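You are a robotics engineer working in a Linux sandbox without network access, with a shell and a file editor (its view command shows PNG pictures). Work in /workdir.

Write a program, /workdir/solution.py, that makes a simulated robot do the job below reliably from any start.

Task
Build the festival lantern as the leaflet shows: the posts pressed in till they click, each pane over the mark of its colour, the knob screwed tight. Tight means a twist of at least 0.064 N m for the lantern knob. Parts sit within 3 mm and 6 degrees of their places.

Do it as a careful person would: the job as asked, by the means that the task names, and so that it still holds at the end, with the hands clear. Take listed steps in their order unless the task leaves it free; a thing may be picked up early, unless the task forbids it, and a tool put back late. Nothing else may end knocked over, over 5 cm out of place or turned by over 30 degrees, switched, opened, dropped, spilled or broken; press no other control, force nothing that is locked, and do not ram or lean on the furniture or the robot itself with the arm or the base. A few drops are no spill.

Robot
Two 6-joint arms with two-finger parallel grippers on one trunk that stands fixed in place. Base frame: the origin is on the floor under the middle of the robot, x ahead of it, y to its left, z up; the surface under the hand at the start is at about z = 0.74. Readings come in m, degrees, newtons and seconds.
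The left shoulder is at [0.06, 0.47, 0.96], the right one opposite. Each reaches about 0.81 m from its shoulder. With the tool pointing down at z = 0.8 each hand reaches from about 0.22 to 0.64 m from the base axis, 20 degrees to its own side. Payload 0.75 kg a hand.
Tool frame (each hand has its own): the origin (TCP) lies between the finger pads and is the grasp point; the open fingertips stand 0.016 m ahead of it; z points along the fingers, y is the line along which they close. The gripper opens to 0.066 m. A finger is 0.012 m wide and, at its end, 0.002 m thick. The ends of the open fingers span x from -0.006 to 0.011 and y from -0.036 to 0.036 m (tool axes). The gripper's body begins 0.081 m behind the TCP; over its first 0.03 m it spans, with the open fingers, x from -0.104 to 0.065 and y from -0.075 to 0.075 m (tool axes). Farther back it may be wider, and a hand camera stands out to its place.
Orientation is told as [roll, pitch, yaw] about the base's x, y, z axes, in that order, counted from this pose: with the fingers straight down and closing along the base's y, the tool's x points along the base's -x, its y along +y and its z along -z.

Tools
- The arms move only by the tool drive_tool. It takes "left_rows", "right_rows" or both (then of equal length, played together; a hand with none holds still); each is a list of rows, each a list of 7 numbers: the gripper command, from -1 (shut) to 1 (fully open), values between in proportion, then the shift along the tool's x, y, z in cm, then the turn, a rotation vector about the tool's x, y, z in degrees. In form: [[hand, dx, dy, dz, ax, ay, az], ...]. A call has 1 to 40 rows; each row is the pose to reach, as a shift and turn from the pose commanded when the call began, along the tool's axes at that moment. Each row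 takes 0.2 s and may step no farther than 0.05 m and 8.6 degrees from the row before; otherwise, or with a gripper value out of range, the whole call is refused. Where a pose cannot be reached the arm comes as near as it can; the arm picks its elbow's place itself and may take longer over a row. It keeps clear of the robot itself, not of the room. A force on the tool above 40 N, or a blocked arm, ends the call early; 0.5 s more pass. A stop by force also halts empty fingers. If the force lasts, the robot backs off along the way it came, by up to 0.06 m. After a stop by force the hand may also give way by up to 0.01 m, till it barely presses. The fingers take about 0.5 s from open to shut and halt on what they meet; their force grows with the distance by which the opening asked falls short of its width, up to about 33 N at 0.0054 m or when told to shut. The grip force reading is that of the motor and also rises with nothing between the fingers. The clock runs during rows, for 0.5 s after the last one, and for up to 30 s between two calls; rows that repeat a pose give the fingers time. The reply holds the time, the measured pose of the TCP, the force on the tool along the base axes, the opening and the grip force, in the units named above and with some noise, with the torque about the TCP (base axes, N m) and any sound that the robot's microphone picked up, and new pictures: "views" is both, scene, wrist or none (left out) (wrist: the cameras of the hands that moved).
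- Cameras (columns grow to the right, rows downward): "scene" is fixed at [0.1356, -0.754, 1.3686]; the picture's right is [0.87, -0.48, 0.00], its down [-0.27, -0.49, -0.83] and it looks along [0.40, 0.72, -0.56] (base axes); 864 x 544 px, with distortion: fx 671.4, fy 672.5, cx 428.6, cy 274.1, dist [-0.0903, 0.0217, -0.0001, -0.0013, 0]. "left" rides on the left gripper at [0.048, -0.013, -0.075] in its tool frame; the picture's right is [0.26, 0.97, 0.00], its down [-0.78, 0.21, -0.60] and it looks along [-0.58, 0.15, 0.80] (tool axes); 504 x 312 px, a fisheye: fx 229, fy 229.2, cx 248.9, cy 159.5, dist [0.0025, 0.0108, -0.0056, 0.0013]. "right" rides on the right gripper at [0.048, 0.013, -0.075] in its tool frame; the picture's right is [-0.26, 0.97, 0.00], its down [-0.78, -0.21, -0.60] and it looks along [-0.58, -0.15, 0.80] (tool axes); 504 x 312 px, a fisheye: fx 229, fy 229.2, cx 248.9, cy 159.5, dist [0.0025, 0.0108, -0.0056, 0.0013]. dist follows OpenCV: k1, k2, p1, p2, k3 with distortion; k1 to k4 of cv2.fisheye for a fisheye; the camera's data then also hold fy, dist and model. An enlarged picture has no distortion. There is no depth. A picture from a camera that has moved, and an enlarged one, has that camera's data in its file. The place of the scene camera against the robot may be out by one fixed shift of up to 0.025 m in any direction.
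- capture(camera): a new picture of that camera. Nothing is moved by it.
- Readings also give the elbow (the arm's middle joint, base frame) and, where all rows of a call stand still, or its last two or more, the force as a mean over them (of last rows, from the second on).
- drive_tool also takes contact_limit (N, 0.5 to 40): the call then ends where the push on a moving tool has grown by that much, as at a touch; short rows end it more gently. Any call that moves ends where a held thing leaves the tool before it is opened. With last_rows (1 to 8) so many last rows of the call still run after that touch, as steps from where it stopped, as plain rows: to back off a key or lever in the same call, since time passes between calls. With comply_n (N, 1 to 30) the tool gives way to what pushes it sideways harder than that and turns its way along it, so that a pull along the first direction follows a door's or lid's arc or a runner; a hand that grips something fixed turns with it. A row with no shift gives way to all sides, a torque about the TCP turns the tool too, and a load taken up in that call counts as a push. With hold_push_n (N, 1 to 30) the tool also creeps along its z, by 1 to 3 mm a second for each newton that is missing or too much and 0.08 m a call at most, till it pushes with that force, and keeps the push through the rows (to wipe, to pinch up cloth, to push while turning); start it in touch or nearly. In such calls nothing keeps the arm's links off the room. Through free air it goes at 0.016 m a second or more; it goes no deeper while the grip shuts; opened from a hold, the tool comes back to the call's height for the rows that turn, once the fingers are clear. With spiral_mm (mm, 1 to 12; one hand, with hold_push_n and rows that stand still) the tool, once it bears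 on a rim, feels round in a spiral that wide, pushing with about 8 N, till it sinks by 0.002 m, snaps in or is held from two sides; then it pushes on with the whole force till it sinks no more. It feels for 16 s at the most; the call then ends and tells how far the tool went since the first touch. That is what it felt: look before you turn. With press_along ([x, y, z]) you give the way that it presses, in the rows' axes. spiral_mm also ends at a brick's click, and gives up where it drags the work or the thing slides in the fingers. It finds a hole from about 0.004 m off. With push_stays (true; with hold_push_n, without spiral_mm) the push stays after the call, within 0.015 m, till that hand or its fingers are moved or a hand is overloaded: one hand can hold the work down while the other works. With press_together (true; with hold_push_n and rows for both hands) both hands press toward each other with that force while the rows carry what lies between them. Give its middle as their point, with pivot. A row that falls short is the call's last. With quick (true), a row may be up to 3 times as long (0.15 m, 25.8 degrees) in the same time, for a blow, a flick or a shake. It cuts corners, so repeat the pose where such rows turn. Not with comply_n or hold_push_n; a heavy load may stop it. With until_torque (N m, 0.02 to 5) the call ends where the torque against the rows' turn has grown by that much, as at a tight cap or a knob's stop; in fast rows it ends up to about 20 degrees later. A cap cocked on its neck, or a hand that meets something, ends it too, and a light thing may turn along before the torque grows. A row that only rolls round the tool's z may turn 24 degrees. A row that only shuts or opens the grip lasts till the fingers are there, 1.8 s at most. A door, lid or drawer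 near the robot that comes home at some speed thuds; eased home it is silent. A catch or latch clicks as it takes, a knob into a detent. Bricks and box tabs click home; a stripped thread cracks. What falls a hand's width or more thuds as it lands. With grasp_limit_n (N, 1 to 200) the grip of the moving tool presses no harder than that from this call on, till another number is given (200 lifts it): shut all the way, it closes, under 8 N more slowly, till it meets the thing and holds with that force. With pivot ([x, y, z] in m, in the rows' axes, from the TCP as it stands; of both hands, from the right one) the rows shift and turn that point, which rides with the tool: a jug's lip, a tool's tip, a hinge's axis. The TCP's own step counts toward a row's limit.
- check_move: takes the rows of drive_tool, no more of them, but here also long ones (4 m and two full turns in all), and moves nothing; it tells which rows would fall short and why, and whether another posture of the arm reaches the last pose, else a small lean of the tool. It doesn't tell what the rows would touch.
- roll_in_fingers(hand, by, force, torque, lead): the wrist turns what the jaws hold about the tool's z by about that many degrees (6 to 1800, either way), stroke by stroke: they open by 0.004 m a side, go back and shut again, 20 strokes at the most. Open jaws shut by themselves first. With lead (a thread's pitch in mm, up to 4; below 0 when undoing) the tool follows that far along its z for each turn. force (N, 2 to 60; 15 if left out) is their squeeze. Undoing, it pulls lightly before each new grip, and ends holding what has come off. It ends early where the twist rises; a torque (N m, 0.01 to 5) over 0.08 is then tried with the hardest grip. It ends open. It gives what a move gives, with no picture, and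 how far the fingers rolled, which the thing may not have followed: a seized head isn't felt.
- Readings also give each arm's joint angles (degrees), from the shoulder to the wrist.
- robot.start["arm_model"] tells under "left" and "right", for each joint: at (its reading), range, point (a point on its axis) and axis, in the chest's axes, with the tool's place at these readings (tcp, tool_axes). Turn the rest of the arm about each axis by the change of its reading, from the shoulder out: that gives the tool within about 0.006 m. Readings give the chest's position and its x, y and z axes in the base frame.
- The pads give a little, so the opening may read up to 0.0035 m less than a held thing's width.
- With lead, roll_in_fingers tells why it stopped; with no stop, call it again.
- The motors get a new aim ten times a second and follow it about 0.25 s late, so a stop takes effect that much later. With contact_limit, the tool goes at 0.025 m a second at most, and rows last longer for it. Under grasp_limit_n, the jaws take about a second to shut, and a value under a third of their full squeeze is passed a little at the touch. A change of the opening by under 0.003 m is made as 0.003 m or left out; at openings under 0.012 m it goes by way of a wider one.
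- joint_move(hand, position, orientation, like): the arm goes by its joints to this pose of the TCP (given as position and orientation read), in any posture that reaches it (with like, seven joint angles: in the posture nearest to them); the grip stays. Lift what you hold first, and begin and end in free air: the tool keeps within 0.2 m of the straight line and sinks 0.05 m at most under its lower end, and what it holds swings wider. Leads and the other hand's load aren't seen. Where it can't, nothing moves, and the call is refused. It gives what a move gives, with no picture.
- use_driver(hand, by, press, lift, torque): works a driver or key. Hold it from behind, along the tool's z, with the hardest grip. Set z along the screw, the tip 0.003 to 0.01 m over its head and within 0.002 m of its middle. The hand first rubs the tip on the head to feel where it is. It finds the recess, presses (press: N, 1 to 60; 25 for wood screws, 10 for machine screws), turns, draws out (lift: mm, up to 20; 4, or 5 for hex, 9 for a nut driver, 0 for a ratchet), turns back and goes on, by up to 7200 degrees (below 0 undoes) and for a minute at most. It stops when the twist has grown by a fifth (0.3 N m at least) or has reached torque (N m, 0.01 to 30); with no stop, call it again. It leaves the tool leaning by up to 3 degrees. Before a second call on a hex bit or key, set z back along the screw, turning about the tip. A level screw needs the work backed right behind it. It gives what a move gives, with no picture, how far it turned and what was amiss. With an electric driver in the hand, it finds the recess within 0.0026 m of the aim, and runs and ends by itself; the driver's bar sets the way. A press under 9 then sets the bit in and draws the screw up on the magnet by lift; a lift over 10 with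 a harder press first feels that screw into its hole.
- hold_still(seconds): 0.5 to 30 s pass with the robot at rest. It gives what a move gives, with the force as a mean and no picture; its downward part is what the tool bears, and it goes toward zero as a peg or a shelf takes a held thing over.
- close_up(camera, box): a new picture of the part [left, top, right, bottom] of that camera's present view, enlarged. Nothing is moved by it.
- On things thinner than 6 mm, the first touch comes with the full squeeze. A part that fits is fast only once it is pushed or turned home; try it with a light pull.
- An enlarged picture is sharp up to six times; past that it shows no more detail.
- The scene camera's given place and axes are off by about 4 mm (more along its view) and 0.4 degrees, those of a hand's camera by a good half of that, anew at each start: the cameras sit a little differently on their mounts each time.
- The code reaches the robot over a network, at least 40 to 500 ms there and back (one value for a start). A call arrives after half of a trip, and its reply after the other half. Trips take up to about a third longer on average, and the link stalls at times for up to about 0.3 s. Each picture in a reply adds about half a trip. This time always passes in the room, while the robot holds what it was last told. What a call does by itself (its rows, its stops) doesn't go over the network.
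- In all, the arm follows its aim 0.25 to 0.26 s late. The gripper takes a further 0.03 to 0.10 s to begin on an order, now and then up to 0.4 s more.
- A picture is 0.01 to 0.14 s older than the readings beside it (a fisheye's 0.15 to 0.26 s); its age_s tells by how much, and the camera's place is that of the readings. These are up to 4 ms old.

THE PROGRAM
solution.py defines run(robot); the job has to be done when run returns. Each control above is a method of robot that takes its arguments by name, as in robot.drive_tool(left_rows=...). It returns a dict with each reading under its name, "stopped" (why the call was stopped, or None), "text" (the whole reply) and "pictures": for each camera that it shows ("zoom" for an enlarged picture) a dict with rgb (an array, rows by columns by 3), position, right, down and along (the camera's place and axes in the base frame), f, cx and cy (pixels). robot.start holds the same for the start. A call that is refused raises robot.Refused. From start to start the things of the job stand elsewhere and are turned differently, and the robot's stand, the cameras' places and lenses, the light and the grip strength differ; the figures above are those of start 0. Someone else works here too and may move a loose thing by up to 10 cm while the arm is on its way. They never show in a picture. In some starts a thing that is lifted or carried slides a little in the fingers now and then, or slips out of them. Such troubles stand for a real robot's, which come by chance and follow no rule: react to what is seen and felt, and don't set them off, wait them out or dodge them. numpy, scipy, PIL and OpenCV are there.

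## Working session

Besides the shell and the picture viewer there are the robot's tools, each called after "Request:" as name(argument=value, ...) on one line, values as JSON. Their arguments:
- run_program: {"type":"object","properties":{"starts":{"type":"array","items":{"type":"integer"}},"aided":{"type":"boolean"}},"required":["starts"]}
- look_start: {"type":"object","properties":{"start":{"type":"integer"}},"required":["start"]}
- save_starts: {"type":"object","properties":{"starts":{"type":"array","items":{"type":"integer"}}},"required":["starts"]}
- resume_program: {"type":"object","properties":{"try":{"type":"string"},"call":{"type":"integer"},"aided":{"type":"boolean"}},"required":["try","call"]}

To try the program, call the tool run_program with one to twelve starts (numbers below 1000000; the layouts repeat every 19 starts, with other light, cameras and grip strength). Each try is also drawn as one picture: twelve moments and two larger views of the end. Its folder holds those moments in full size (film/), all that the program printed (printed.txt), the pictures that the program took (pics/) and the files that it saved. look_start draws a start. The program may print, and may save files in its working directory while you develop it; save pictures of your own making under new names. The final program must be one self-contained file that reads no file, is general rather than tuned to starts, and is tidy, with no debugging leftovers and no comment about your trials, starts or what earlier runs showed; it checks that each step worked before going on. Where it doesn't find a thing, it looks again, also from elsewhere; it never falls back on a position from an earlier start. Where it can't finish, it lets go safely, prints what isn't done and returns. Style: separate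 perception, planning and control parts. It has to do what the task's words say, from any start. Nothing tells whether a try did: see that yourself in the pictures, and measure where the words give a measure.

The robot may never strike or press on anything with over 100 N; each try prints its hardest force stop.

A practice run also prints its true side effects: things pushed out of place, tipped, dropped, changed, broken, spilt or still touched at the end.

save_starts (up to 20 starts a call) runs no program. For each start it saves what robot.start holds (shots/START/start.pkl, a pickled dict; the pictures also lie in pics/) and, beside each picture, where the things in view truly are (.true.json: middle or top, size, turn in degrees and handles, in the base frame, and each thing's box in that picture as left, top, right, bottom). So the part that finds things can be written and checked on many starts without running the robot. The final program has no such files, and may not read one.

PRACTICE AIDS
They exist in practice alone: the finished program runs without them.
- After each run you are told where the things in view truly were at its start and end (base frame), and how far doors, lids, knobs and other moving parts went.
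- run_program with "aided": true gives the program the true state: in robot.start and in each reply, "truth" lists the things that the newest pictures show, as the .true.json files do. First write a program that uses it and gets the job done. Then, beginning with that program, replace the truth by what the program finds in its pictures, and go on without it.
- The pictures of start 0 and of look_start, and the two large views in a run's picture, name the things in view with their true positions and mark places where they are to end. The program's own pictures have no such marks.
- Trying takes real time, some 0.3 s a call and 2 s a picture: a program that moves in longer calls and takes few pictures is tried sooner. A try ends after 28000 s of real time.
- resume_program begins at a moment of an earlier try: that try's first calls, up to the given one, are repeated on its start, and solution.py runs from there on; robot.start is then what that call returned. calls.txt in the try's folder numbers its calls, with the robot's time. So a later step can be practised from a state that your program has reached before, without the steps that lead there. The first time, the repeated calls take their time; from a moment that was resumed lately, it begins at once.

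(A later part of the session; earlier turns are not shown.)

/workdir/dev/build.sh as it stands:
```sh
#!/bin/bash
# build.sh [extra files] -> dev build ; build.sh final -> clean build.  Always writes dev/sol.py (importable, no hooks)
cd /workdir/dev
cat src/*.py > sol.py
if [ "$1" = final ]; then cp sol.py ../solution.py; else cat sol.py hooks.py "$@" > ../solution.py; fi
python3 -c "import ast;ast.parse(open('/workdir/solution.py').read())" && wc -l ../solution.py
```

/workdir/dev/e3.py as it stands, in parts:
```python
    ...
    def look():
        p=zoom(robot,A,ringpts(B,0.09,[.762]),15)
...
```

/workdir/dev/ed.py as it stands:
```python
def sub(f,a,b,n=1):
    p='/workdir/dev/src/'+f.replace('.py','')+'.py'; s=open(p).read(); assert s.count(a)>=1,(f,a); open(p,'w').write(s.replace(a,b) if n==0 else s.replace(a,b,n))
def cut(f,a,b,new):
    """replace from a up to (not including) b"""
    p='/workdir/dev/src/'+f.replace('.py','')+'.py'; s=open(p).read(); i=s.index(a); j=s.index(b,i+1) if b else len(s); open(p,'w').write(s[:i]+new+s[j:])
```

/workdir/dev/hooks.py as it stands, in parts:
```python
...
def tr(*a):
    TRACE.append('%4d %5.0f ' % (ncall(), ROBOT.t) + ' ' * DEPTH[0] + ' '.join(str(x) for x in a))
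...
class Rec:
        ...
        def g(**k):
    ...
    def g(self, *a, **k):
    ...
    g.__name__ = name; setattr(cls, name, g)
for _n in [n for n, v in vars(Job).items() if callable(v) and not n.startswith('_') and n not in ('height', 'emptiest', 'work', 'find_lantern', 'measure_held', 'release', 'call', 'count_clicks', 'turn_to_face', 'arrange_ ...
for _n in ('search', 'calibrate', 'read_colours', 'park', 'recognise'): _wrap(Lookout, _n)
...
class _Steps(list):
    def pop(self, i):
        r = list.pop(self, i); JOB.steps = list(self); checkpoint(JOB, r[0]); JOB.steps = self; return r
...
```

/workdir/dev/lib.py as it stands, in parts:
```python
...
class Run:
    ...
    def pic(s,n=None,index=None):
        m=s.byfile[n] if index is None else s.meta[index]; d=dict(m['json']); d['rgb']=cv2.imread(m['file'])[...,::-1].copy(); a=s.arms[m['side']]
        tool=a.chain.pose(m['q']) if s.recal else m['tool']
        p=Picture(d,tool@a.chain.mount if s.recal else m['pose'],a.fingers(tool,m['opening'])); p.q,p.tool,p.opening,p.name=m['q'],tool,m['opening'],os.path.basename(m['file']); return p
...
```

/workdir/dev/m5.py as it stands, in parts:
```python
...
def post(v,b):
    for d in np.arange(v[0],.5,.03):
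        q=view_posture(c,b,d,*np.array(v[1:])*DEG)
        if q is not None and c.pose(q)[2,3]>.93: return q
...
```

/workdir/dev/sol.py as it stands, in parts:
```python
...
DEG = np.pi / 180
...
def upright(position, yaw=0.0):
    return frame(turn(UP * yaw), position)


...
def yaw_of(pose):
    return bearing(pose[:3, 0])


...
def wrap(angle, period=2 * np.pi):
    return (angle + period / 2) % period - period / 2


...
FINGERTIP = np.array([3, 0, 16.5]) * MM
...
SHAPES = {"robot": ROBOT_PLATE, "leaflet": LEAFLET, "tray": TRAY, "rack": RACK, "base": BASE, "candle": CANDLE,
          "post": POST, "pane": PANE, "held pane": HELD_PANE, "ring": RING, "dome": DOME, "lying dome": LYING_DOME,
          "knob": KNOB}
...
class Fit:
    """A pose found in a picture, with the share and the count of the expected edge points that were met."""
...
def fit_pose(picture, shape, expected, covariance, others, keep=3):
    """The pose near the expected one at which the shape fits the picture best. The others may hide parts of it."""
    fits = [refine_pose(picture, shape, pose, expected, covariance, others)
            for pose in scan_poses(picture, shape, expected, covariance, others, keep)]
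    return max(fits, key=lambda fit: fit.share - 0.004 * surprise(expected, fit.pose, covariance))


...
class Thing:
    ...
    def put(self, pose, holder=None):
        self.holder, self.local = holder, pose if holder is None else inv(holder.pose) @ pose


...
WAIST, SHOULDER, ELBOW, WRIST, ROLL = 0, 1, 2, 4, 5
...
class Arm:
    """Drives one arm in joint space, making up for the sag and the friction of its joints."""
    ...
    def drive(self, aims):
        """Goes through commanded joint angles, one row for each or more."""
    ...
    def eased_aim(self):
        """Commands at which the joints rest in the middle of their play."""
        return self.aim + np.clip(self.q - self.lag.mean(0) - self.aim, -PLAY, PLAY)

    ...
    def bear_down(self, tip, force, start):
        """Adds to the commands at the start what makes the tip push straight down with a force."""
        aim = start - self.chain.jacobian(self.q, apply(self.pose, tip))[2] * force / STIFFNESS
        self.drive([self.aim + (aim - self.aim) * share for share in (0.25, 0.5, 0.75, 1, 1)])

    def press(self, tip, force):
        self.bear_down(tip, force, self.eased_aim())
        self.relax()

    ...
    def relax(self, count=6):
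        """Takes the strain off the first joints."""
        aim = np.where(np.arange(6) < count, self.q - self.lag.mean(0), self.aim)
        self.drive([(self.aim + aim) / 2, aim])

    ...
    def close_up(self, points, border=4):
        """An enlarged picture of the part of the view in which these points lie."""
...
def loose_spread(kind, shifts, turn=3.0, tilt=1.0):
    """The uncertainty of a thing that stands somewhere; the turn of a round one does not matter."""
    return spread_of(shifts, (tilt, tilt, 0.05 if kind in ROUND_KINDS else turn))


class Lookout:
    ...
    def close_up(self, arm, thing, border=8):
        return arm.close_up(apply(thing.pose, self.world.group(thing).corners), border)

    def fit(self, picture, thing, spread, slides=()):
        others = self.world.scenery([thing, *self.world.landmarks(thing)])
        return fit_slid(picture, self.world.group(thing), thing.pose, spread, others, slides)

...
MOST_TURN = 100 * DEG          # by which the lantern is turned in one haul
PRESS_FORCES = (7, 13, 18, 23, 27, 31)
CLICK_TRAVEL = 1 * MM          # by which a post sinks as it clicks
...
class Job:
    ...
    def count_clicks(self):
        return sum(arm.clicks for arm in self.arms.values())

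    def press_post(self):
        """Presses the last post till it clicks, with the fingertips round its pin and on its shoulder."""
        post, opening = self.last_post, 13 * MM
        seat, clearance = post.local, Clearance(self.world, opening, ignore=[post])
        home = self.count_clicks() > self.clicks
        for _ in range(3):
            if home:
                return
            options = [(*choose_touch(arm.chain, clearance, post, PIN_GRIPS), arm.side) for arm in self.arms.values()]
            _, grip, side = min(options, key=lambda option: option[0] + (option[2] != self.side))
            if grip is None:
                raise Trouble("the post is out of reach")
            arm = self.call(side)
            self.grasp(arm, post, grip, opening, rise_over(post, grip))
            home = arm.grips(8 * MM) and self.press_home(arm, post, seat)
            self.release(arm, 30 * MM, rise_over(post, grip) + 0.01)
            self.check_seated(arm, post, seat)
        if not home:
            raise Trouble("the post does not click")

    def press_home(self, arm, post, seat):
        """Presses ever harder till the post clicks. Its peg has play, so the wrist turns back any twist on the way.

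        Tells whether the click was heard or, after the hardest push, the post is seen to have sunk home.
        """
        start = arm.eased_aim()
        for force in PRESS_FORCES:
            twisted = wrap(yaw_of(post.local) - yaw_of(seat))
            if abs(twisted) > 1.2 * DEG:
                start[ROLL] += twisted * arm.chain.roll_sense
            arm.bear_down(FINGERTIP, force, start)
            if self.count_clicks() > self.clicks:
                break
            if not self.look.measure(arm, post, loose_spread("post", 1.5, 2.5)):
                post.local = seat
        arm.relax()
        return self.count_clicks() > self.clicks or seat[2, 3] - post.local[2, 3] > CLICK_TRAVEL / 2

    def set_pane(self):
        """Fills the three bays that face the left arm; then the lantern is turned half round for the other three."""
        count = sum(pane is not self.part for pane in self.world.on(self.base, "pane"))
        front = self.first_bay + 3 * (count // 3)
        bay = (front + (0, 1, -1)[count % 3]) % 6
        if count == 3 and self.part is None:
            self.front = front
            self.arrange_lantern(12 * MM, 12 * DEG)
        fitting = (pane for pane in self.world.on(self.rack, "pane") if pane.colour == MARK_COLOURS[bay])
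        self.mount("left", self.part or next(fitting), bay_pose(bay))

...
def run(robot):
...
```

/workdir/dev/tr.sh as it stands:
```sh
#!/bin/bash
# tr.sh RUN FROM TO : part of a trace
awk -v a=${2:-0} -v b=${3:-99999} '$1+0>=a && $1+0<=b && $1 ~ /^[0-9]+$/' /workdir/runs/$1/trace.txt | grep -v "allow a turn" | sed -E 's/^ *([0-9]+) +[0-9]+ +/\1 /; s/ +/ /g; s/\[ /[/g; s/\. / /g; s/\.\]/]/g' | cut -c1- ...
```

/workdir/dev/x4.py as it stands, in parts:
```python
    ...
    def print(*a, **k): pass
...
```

```bash
cd /workdir; for s in 214 205; do echo == $s; awk '/> press_post/{f=1} /CKPT pressing/{f=0; print ""} f' runs/043_start$s/trace.txt | grep -E "fit#.* post|bear_down|! |> grasp|move_fingers op [0-9]\." | sed -E 's/ +/ /g; s/ at \[[^]]*\]//; s/^ ?[0-9]+ [0-9]+ //; s/fit#[0-9]+ post pic/p/' | cut -c1-70 | tr '\n' '|' | sed 's/> grasp/\n/g'; echo; done
```

```text
== 214

 right post 0.0130 0.0255|p 149 share 0.92 n 181 [-2. 0.3 0.3 0. 0.1 -0. ]|move_fingers op 6.8 f 31|bear_down 7 F [-0.3 -0.8 6.7] op 6.8|p 157 share 0.92 n 148 [-0.7 0.2 0.3 -0.4 -0.6 -0.8]|bear_down 13 F [-0.4 -0.3 11.5] op 6.8|p 159 share 0.94 n 147 [ 0.2 -0.3 -0.2 0.3 -0.3 -0. ]|bear_down 18 F [ 1.6 1.1 17.8] op 6.8|p 161 share 0.93 n 147 [ 0.1 0. -0.3 0. 0.2 -0.1]|! drive_tool {'heard': 'snap'}|bear_down 23 F [ 2.7 2.4 18.7] op 6.8|p 167 share 0.86 n 165 [-0.1 -0.2 -1.1 0. 0.1 -0.6]|
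 right post 0.0130 0.0255|p 222 share 0.93 n 178 [-1.9 0. 1.3 0.1 0.1 -0.1]|move_fingers op 6.8 f 31|bear_down 7 F [1.2 1.9 6.4] op 6.8|p 231 share 0.89 n 139 [-0. 0.2 0. -0.1 -0.1 -0.6]|bear_down 13 F [ 1. 1.7 14.4] op 6.8|p 233 share 0.90 n 141 [ 0. 0. -0.3 0.1 -0.1 -0. ]|bear_down 18 F [ 1.5 2.2 18. ] op 6.8|p 235 share 0.91 n 141 [-0.2 0.1 -0.1 0.3 -0.2 -0.1]|bear_down 23 F [ 0.1 1.8 20.4] op 6.8|p 237 share 0.92 n 138 [ 0. -0.1 -0.2 0.2 -0.1 0. ]|! drive_tool {'heard': 'snap'}|bear_down 27 F [ 4.3 5.7 24.8] op 6.8|p 243 share 0.86 n 163 [-0.1 -0.3 -0.7 0.1 0.1 -0.2]|
 left post 0.0130 0.0255|p 303 share 0.90 n 178 [-0.9 0.2 0.7 0.1 0.4 -7. ]|move_fingers op 6.8 f 31|bear_down 7 F [-0.4 2.3 3.4] op 6.8|p 311 share 0.75 n 107 [ 1.8 -1.9 -0.6 0.2 -0.4 -0.2]|bear_down 13 F [ 2.6 -4.4 13.9] op 6.8|p 313 share 0.77 n 116 [ 0.2 2.2 -1.1 -0.3 -0.3 -4.3]|bear_down 18 F [ 1. -0.2 15.9] op 6.8|p 315 share 0.72 n 105 [ 4.6 0.4 0.3 -0.1 1.2 -0.5]|bear_down 23 F [ 1.9 -1.6 21.4] op 6.4|p 317 share 0.70 n 93 [ 2.6 1.1 0.4 -0.3 0.6 -7.3]|bear_down 27 F [ 0.1 -2.6 24.6] op 6.4|p 319 share 0.69 n 85 [-1.6 0. -1.6 0.1 -1. -1.7]|bear_down 31 F [-0.7 0.2 25.2] op 6.4|p 321 share 0.65 n 83 [ 0.5 0.3 0.8 -0.4 0.5 3. ]|! drive_tool {'heard': 'snap'}|p 326 share 0.59 n 127 [ 1.2 -0. 0.7 -1.5 0.6 0.3]|
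== 205

 right post 0.0130 0.0255|p 121 share 0.94 n 206 [-0.4 -0.2 -1.1 0.1 -0. -6.9]|move_fingers op 6.5 f 33|bear_down 7 F [0.7 1. 8.6] op 6.8|p 128 share 0.86 n 139 [ 1.1 1.9 -2.2 -0.2 -0.3 4.2]|bear_down 13 F [ 3.6 5.1 16. ] op 6.8|p 130 share 0.85 n 134 [-0. -0.1 0.2 0.3 0.1 0.5]|bear_down 18 F [ 3.8 3.2 19.7] op 6.8|p 132 share 0.74 n 121 [ 0.5 -1.6 -0.4 0.2 -0.1 2.1]|bear_down 23 F [ 3.4 3.6 24.6] op 6.8|p 134 share 0.95 n 153 [-1.6 -0.4 1.3 -0.3 0.2 6.7]|! drive_tool {'heard': 'snap'}|bear_down 27 F [ 3.7 4.5 26.5] op 6.8|p 140 share 0.86 n 171 [ 0.1 -0.2 -1.2 0. -0.1 5.9]|
 right post 0.0130 0.0255|p 168 share 0.93 n 196 [ 0. -0.6 -1.5 0.1 -0.1 -1.8]|move_fingers op 6.8 f 33|bear_down 7 F [-2.4 -2.7 6.4] op 6.8|p 174 share 0.96 n 161 [-0.6 -0.1 -0.8 -0.1 -1. -0.7]|! drive_tool {'heard': 'snap'}|bear_down 13 F [2.7 3.9 8.9] op 6.8|p 180 share 0.89 n 180 [-0.2 -0.2 -1.2 0.1 -0. -0.1]|
 left post 0.0130 0.0255|p 208 share 0.94 n 171 [-0.3 0.3 -0.2 0.1 0.2 -0.4]|move_fingers op 6.5 f 33|bear_down 7 F [-0.3 2.3 9.4] op 6.5|p 215 share 0.97 n 134 [-0.4 -0.3 -0.3 -0.1 -0.1 1. ]|! drive_tool {'heard': 'snap'}|bear_down 13 F [ 2.7 -3. 17.4] op 6.5|p 221 share 0.83 n 159 [-0.1 0.2 -1.1 0.1 0.2 0.3]|
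 left post 0.0130 0.0255|p 246 share 0.92 n 171 [-0.2 0.1 -0.3 0. 0.1 0.5]|move_fingers op 6.5 f 33|bear_down 7 F [ 1.1 -2.3 10.2] op 6.5|p 253 share 0.96 n 125 [ 0.1 -0.1 -0.2 0.4 -0.2 0.2]|bear_down 13 F [-0.7 2.4 14.4] op 6.5|p 255 share 0.96 n 123 [-0.2 0.1 -0.3 -0.5 0. 0.1]|bear_down 18 F [-1. -0.4 18.1] op 6.5|p 257 share 0.95 n 122 [-0.1 0. -0.2 -0.2 -0. 0. ]|! drive_tool {'heard': 'snap'}|bear_down 23 F [-0.1 -0.3 24.2] op 6.5|p 263 share 0.83 n 158 [-0. 0.1 -0.9 -0. -0. 0.3]|
 left post 0.0130 0.0255|p 310 share 0.95 n 170 [ 0.2 0. -0.3 0.1 0.1 -0.8]|move_fingers op 6.5 f 33|bear_down 7 F [ 1.2 -0.4 5.4] op 6.5|p 317 share 0.95 n 132 [-0.4 0.4 0.1 0.2 -0.6 1.2]|! drive_tool {'heard': 'snap'}|bear_down 13 F [ 0.9 -1.7 11.4] op 6.5|p 323 share 0.84 n 155 [ 0.2 -0.1 -0.3 -0. -0. 0.2]|
```

```bash
cd /workdir && sed -n '/^class Fit/,/^def top_views/p' dev/src/c_vision.py | head -150; cat > dev/m67.py <<'E'
import glob,re,sys
for d in sorted(glob.glob('/workdir/runs/0[34][0-9]_*')):
    try: T=open(d+'/trace.txt').read()
    except Exception: continue
    for blk in T.split('> press_post')[1:]:
        blk=blk.split('CKPT')[0]
        F=re.findall(r'fit#\d+ post pic (\d+) share ([\d.]+) n \d+ \[(.*?)\]',blk)
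        if not F: continue
        y=[float(f[2].split()[5]) for f in F]; N=globals().get('N',0)+1
        if max(map(abs,y))>3: print(d[-12:],F[0][0],' '.join('%.1f(%s)'%(a,f[1][1:]) for a,f in zip(y,F)))
print(N)
E
python3 dev/m67.py
```

```text
class Fit:
    """A pose found in a picture, with the share and the count of the expected edge points that were met."""

    def __init__(self, pose, share=0.0, count=0):
        self.pose, self.share, self.count = pose, share, count


def spread_of(shifts, turns, about=np.eye(4)):
    """A covariance of a thing's twists, from deviations in millimetres and degrees of a frame on it."""
    rotation, place = about[:3, :3], about[:3, 3]
    carry = np.block([[rotation, np.cross(place, rotation.T).T], [np.zeros((3, 3)), rotation]])
    return carry @ np.diag(np.r_[np.broadcast_to(shifts, 3) * MM, np.broadcast_to(turns, 3) * DEG] ** 2) @ carry.T


def scan_poses(picture, shape, pose, covariance, others, keep):
    """The best few poses on a grid that spans the uncertainty of the given pose."""
    root = np.linalg.cholesky(covariance)
    probes = Probes(picture, shape, pose, 0, others)
    if not probes.count:
        return [pose]
    effect = probes.jacobian @ root
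    probes = Probes(picture, shape, pose, 2.5 * norm(effect / probes.scale[:, None], axis=1).max(), others)
    values, directions = np.linalg.eigh(effect.T @ effect / len(effect))
    sizes = np.sqrt(np.maximum(values, 1e-12))
    cell = 1.2
    while np.prod(2 * np.floor(2.5 * sizes / cell) + 1) > 30000:
        cell *= 1.15
    grid = np.stack(np.meshgrid(*[np.arange(-n, n + 1) * cell / size for size, n in
                                  zip(sizes, np.floor(2.5 * sizes / cell))]), -1).reshape(-1, 6)
    grid = grid[norm(grid, axis=1) < 3.2]
    steps = grid @ directions.T @ root.T
    scores = probes.scores(steps, 0.75 * cell) / probes.count - 0.004 * (grid ** 2).sum(1)
    best = []
    for _ in range(keep):
        i = scores.argmax()
        best.append(pose @ twist(steps[i]))
        scores[norm((grid - grid[i]) * sizes, axis=1) < 2.5 * cell] = -np.inf
        if np.isinf(scores.max()):
            break
    return best


def refine_pose(picture, shape, pose, expected, covariance, others):
    """Pulls the thing's edges onto those of the picture, from a pose that is nearly right."""
    stiffness = inv(covariance)
    fit = Fit(pose)
    for reach in REACHES:
        probes = Probes(picture, shape, pose, reach, others)
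        if not probes.count:
            return fit
        offsets, strengths = probes.match(reach)
        jacobian, scale, weight = probes.jacobian, probes.scale, probes.weight
        noise = np.hypot(0.3, 0.1 * MM * scale)
        drift = untwist(inv(expected) @ pose)
        step = np.zeros(6)
        for width in np.geomspace(np.maximum(reach * scale / 2, noise), noise, 6):
            miss = offsets - jacobian @ step
            trust = 0.25 * weight * strengths / (1 + (miss / width) ** 2) ** 2 / noise ** 2
            information = jacobian.T @ (jacobian * trust[:, None]) + stiffness
            step = np.linalg.solve(information, jacobian.T @ (trust * offsets) - stiffness @ drift)
        pose = pose @ twist(step)
        met = weight * np.minimum(2 * strengths, 1) * np.exp(-0.5 * ((offsets - jacobian @ step) / (2 * noise)) ** 2)
        fit = Fit(pose, met.sum() / weight.sum(), met.sum())
    return fit


def surprise(expected, pose, covariance):
    """The square of how many deviations a pose lies from the expected one."""
    drift = untwist(inv(expected) @ pose)
    return drift @ np.linalg.solve(covariance, drift)


def fit_pose(picture, shape, expected, covariance, others, keep=3):
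    """The pose near the expected one at which the shape fits the picture best. The others may hide parts of it."""
    fits = [refine_pose(picture, shape, pose, expected, covariance, others)
            for pose in scan_poses(picture, shape, expected, covariance, others, keep)]
    return max(fits, key=lambda fit: fit.share - 0.004 * surprise(expected, fit.pose, covariance))


def fit_slid(picture, shape, expected, covariance, others, slides):
    """Like fit_pose, but follows a thing that lies far out or has slid along its own z by one of these lengths."""
    fit = fit_pose(picture, shape, expected, covariance, others)
    for _ in range(2):
        if surprise(expected, fit.pose, covariance) < 3:
            break
        expected, again = fit.pose, fit_pose(picture, shape, fit.pose, covariance, others)
        if again.share < fit.share + 0.02:
            break
        fit = again
    fits = [(fit.share, fit)]
    for slide in slides:
        start = fit.pose @ shift(z=slide)
        other = refine_pose(picture, shape, start, start, covariance, others)
        fits.append((other.share - 0.04 - 3 * abs(slide), other))
    return max(fits, key=lambda option: option[0])[1]


def tints_of(rgb):
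    """Colours as the logarithms of red over green, of blue over green and of their brightness."""
    logs = np.log(np.asarray(rgb, np.float32) + 10)
    return np.stack([logs[..., 0] - logs[..., 1], logs[..., 2] - logs[..., 1], logs.mean(-1)], -1)


def vivid_likeness(rgb, paint):
    """From 0 to 1, how much each pixel has the hue and depth of a paint, however bright."""
    def chroma(values):
        logs = np.log(np.asarray(values, np.float32) + 10)
        return logs - logs.mean(-1, keepdims=True)

    pixels, wanted = chroma(rgb), chroma(PAINT[paint])
    depth = norm(pixels, axis=-1) + 1e-6
    cosine = pixels @ unit(wanted) / depth
    return np.clip((cosine - 0.8) / 0.12, 0, 1) * np.clip(depth / norm(wanted) * 5 - 1.2, 0, 1)


def likeness(picture, paint):
    """How much each pixel looks like a paint, or like one of several. Plain paints are compared with the table."""
    if isinstance(paint, tuple):
        return np.max([likeness(picture, one) for one in paint], axis=0)
    if paint not in PLAIN_PAINT:
        return vivid_likeness(picture.smooth, paint).astype(np.float32)
    tints = tints_of(picture.smooth)
    table = picture.sample(picture.project(TABLE_SAMPLES), tints)[picture.shows(TABLE_SAMPLES), 0]
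    warm = table[vivid_likeness(np.exp(np.c_[table[:, 0], 0 * table[:, 0], table[:, 1]] + 5), "table") > 0.5]
    table = tints_of(PAINT["table"])
    if len(warm) > 20:
        table = np.median(warm[warm[:, 2] >= np.median(warm[:, 2]) - 0.15], axis=0)
    middle, spread = np.array(PLAIN_PAINT[paint])
    return np.exp(-0.5 * (((tints - table - middle) / spread) ** 2).sum(-1) ** 2 / 4).astype(np.float32)


def top_views(picture, layers):
030_start145 185 -3.5(.95) -3.3(.70) 13.3(.96) 1.5(.79)
030_start145 322 2.5(.91) -3.2(.94) -1.1(.88)
030_start150 267 -0.0(.94) 3.2(.90) 1.5(.81)
030_start155 136 7.1(.91) -8.2(.92) -1.0(.87)
033_start160 168 0.3(.89) 3.2(.88) -2.5(.92) 0.5(.82)
033_start160 279 -0.2(.92) 4.3(.93) -3.6(.92) 0.3(.87)
033_start160 321 0.1(.89) 3.1(.91) -2.3(.91) 0.2(.78)
033_start161 261 0.8(.95) 3.3(.87)
035_start171 266 -0.8(.93) -3.4(.85)
035_start172 187 -4.0(.95) 3.0(.94) 0.4(.95) -0.2(.87)
037_start178 233 -6.7(.90) 6.9(.95) 0.3(.95) 0.1(.96) 0.2(.87)
042_start200 222 3.1(.91) -2.1(.91) -0.3(.91) 0.1(.86)
043_start205 121 -6.9(.94) 4.2(.86) 0.5(.85) 2.1(.74) 6.7(.95) 5.9(.86)
043_start209 119 -6.9(.91) 6.1(.96) 0.5(.95) 0.4(.87)
043_start214 303 -7.0(.90) -0.2(.75) -4.3(.77) -0.5(.72) -7.3(.70) -1.7(.69) 3.0(.65) 0.3(.59)
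260
```

```bash
cd /workdir/dev && cat fits.py; grep -E "post pic (303|311|313|315|317|326) " ../runs/043_start214/trace.txt | cut -c1-150;  grep -E "post pic (121|128|130|132|134|140) " ../runs/043_start205/trace.txt | cut -c1-150; W=150 ./tr.sh 043_start214 283 303 | head -40
```

```text
# fits.py RUN n1 n2 ... : overlays of fits -> tmp/a.png
from lib import *
r=Run(sys.argv[1]); ims=[]
for n in sys.argv[2:]:
    raw=n.endswith('r'); f=r.fits[int(n.rstrip('r'))]; p=r.pic(index=f['index'][0]); p.name+=' #%s %.2f'%(n,f['share'])
    ims.append(draw(p,[] if raw else [(Group([(SHAPES[k],T) for k,T in f['members']]),f['pose'])],1.2 if len(sys.argv)<6 else .9 if len(sys.argv)<11 else .72,[(SHAPES[k],T) for k,T in f['others'] if k],1.15))
save(ims,cols=min(len(ims),4 if len(ims)<9 else 5))
 303   498    fit#110 post pic 303 share 0.90 n 178 [-0.9  0.2  0.7  0.1  0.4 -7. ] at [279.3 -25.1 761.2]
 311   509   fit#111 post pic 311 share 0.75 n 107 [ 1.8 -1.9 -0.6  0.2 -0.4 -0.2] at [281.1 -27.  760.5]
 313   511   fit#112 post pic 313 share 0.77 n 116 [ 0.2  2.2 -1.1 -0.3 -0.3 -4.3] at [281.3 -24.9 759.4]
 315   513   fit#113 post pic 315 share 0.72 n 105 [ 4.6  0.4  0.3 -0.1  1.2 -0.5] at [285.8 -24.4 759.7]
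 317   515   fit#114 post pic 317 share 0.70 n 93 [ 2.6  1.1  0.4 -0.3  0.6 -7.3] at [288.5 -23.3 760.1]
 326   525    fit#118 post pic 326 share 0.59 n 127 [ 1.2 -0.   0.7 -1.5  0.6  0.3] at [279.4 -23.4 760.9]
 121   217    fit#60 post pic 121 share 0.94 n 206 [-0.4 -0.2 -1.1  0.1 -0.  -6.9] at [367.1 -37.7 761.4]
 128   226   fit#61 post pic 128 share 0.86 n 139 [ 1.1  1.9 -2.2 -0.2 -0.3  4.2] at [368.2 -35.8 759.2]
 130   228   fit#62 post pic 130 share 0.85 n 134 [-0.  -0.1  0.2  0.3  0.1  0.5] at [368.2 -35.9 759.4]
 132   230   fit#63 post pic 132 share 0.74 n 121 [ 0.5 -1.6 -0.4  0.2 -0.1  2.1] at [368.7 -37.6 758.9]
 134   232   fit#64 post pic 134 share 0.95 n 153 [-1.6 -0.4  1.3 -0.3  0.2  6.7] at [367.1 -38.  760.2]
 140   239    fit#66 post pic 140 share 0.86 n 171 [ 0.1 -0.2 -1.2  0.  -0.1  5.9] at [367.5 -38.1 761.4]
283 go [278.6 -27.5 891 ] [69 35 73 -9 62 29]
284 fit#106 base pic 284 share 0.92 n 120 [-0.4 1.5 -1.1 0.1 -0 -0 ] at [299 -84.1 760.5]
285 fit#107 post pic 285 share 0.86 n 245 [-0.1 -0.1 0.2 -0.1 -0.1 -0.4] at [279.1 -30.1 799.1]
286 creep 3 miss [-0.9 1 -1.2 -0.1 0.2 0.2] F [0.1 -1.9 2 ] op 16.6
287 creep 2 miss [0.2 0.5 -0.9 0.2 0 0.1] F [-1.3 4.4 -0.5] op 16.6
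287 > lower left post
287 > enter left post
293 settle miss 0.86 calls 6 wl -0.14 q [69 36 73 -9 60 30]
294 sink [-1.5 1.6 -1.1] F [-0.2 1.2 1.7]
294 height 6.9
294 < enter True
295 creep 5 miss [-0 -0.4 2 -0.1 0.1 -0.2] F [-1.4 1.8 4.5] op 16.6
295 > is_down left post 0.0080
295 height 1.0
295 height 1.0
295 < is_down True
296 bear_down 10 at [280.6 -26.4 852.4] F [0.3 -1.1 9.5] op 16.4
297 press clicks 3 calls 2
297 > is_down left post 0.0030
297 height 0.6
297 height 0.6
297 < is_down True
297 < lower True
299 move_fingers op 37.6 f 0
300 creep 9 miss [0.4 -0.5 1.5 -0.5 -0.1 -0.4] F [0.5 0.1 -2.1] op 37.6
300 > check_seated left post
301 fit#108 base pic 301 share 0.71 n 1037 [0.5 -0.1 0 -0.1 -0.1 -0 ] at [299.5 -84.2 760.5]
301 > sits_right left post
301 fit#109 post pic 301 share 0.62 n 159 [0.3 0.7 0 0.5 0.1 -2.2] at [280.4 -24.6 760.5]
301 < sits_right True
301 CKPT a post
301 > press_post
301 > grasp left post 0.0130 0.0255
301 > approach left post 0.0130 0.0255
302 go [281.9 -27.2 914.2] [67 43 53 -4 84 25]
303 fit#110 post pic 303 share 0.90 n 178 [-0.9 0.2 0.7 0.1 0.4 -7 ] at [279.3 -25.1 761.2]
```

```bash
cd /workdir/dev && cat > m68.py <<'E'
from lib import *
def scan(run,ns,ref):
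    r=Run(run); seat=r.fits[ref]['expected']
    for n in ns:
        f=r.fits[n]; p=r.pic(index=f['index'][0]); others=[(SHAPES[k],T) for k,T in f['others'] if k]; out=[]
        for y in (-12,-8,-4,0,4,8,12):
            e=seat@upright((0,0,0),y*DEG); g=fit_pose(p,SHAPES['post'],e,loose_spread('post',1.5,2.5),others)
            out.append('%5.1f(%.2f)'%(wrap(yaw_of(g.pose)-yaw_of(seat))/DEG,g.share))
        print(run[-3:],f['call'],'q6 %.1f'%(p.q[5]/DEG),'was %5.1f(%.2f) |'%(wrap(yaw_of(f['pose'])-yaw_of(seat))/DEG,f['share']),*out)
scan('043_start214',[109,110,111,112,113,114,115,116,118],109)
scan('043_start205',[59,60,61,62,63,64,66],59)
E
python3 m68.py; python3 fits.py 043_start214 110 111 111r 112
```

```text
214 301 q6 28.5 was  -2.2(0.62) |  -7.1(0.85)  -6.9(0.85)  -6.8(0.85)  -6.7(0.85)   2.4(0.64)   7.8(0.57)  10.4(0.56)
214 303 q6 25.3 was  -7.0(0.90) |  -7.1(0.88)  -7.2(0.90)  -7.1(0.90)  -6.9(0.90)  -6.8(0.90)   8.1(0.70)   8.4(0.70)
214 311 q6 24.4 was  -7.2(0.75) |  -7.6(0.75)  -7.2(0.74)   4.0(0.94)   4.1(0.95)   4.3(0.95)   4.4(0.95)   4.5(0.95)
214 313 q6 31.3 was -11.5(0.77) | -11.7(0.77) -11.4(0.78)  -4.0(0.71)   6.5(0.96)   6.5(0.96)   6.6(0.96)   6.7(0.96)
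214 315 q6 43.1 was -12.0(0.72) | -15.1(0.73)   0.9(0.79)   1.5(0.78)   1.9(0.76)   6.6(0.88)   6.8(0.86)   7.1(0.84)
214 317 q6 54.9 was -19.3(0.70) | -13.8(0.77)  -2.5(0.83)  -2.2(0.82)   6.3(0.93)   6.4(0.95)   6.6(0.94)   6.7(0.94)
214 319 q6 74.1 was -21.0(0.69) | -15.2(0.70)  -5.8(0.79)  -5.6(0.78)   6.7(0.94)   6.9(0.95)   7.1(0.94)   7.2(0.91)
214 321 q6 95.4 was -18.0(0.65) |  -8.7(0.66)  -2.6(0.69)  -3.1(0.75)   7.4(0.96)   7.5(0.92)   7.6(0.96)   7.7(0.96)
214 326 q6 95.8 was   0.2(0.59) | -11.2(0.54)  -6.2(0.59)  -3.6(0.58)   5.1(0.70)   5.6(0.71)   6.7(0.71)   7.6(0.62)
205 118 q6 -1.6 was  -6.1(0.87) |  -7.2(0.88)  -7.0(0.88)  -6.9(0.88)  -6.7(0.88)   2.5(0.66)   3.0(0.66)  13.6(0.64)
205 121 q6 -2.8 was  -6.9(0.94) |  -7.1(0.93)  -7.0(0.93)  -6.9(0.93)  -6.8(0.94)  -6.7(0.94)   6.5(0.56)  15.9(0.57)
205 128 q6 -2.8 was  -2.7(0.86) |  -9.3(0.72)  -2.9(0.84)  -2.8(0.82)   5.9(0.93)   6.0(0.94)   6.1(0.93)   6.2(0.94)
205 130 q6 -5.1 was  -2.2(0.85) | -12.9(0.73)  -3.5(0.74)  -2.3(0.81)   6.3(0.95)   6.5(0.95)   6.6(0.95)   6.7(0.94)
205 132 q6 -7.5 was  -0.1(0.74) | -11.8(0.66)  -0.7(0.72)  -0.2(0.70)   6.5(0.95)   6.6(0.95)   6.7(0.95)   6.8(0.96)
205 134 q6 -7.6 was   6.6(0.95) |  -9.9(0.67) -11.1(0.65)  -0.1(0.70)   6.5(0.86)   6.5(0.95)   6.7(0.95)   6.8(0.95)
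205 140 q6 -2.0 was   5.9(0.86) |  -9.0(0.65)  -6.6(0.66)  -5.1(0.67)   5.7(0.86)   6.0(0.86)   6.2(0.86)   6.5(0.86)
```

View /workdir/tmp/a.png

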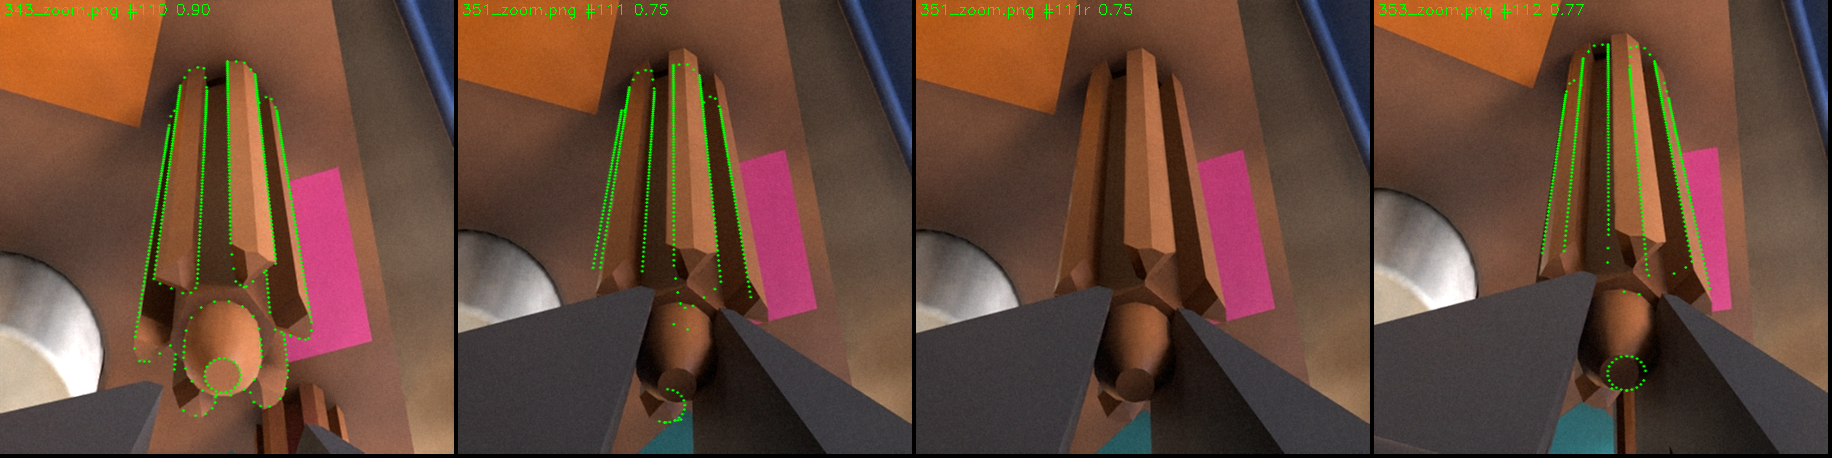

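```bash
cd /workdir/dev && cat ../runs/0[34][3-9]_*/trace.txt ../runs/04[12]_*/trace.txt | grep -A1 "heard': 'snap" | grep -o "bear_down [0-9]*" | sort | uniq -c; python3 - <<'E'
from ed import *
cut('h_job',"    def press_home(self","    def set_pane",'''    def twist_of(self, arm, post, seat):
        """Measures how far a post is turned in its socket. It counts as straight if it does not show."""
        picture, fits = self.look.close_up(arm, post), [Fit(self.base.pose @ seat, 0.7)]
        for local in (seat @ upright((0, 0, 0), angle * DEG) for angle in (-5, 0, 5)):
            post.local = local
            fits.append(self.look.fit(picture, post, loose_spread("post", 1.5, 2.5)))
        post.put(max(fits, key=lambda fit: fit.share).pose, self.base)
        return wrap(yaw_of(post.local) - yaw_of(seat))

    def press_home(self, arm, post, seat):
        """Presses ever harder till the post clicks. Its peg has play, so any twist is undone before the next push.

        Tells whether the click was heard or, after the hardest push, the post is seen to have sunk home.
        """
        start, forces = arm.eased_aim(), list(PRESS_FORCES)
        for _ in range(2 * len(PRESS_FORCES)):
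            arm.bear_down(FINGERTIP, forces[0], start)
            if self.has_clicked():
                break
            twisted = self.twist_of(arm, post, seat)
            if abs(twisted) > 1.2 * DEG:
                start[ROLL] += twisted * arm.chain.roll_sense
            if abs(twisted) < 2.5 * DEG:
                forces.pop(0)
            if not forces:
                break
        arm.relax()
        return self.has_clicked() or (not forces and seat[2, 3] - post.local[2, 3] > CLICK_TRAVEL / 2)

''')
sub('h_job','''        return sum(arm.clicks for arm in self.arms.values())
''','''        return sum(arm.clicks for arm in self.arms.values())

    def has_clicked(self):
        return self.count_clicks() > self.clicks
''')
sub('h_job',"        home = self.count_clicks() > self.clicks\n","        home = self.has_clicked()\n")
sub('h_job',"PRESS_FORCES = (7, 13, 18, 23, 27, 31)","PRESS_FORCES = (4, 9, 14, 19, 23, 27, 31)")
E
sed -i "s/'count_clicks', /'count_clicks', 'has_clicked', /" hooks.py
cat > x_twist.py <<'E'


def prepare(job):
    job.steps = job.steps[:15] + job.steps[-1:]
    rnd = np.random.default_rng(int(time.time() * 1e3) % 100000); press = Arm.press
    def twisted(arm, tip, force):
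        press(arm, tip, min(force, 3))
        if force > 5:
            a = rnd.choice([-9, 9, -9, 9, -5, 5]); tr('INJECT', a)
            arm.drive([arm.aim + a * DEG * (np.arange(6) == ROLL)] * 2)
    Arm.press = twisted
E
./build.sh x_twist.py
```

```text
     65 bear_down 10
     35 bear_down 13
     69 bear_down 18
     90 bear_down 23
      8 bear_down 27
      1 bear_down 7
2647 ../solution.py
```

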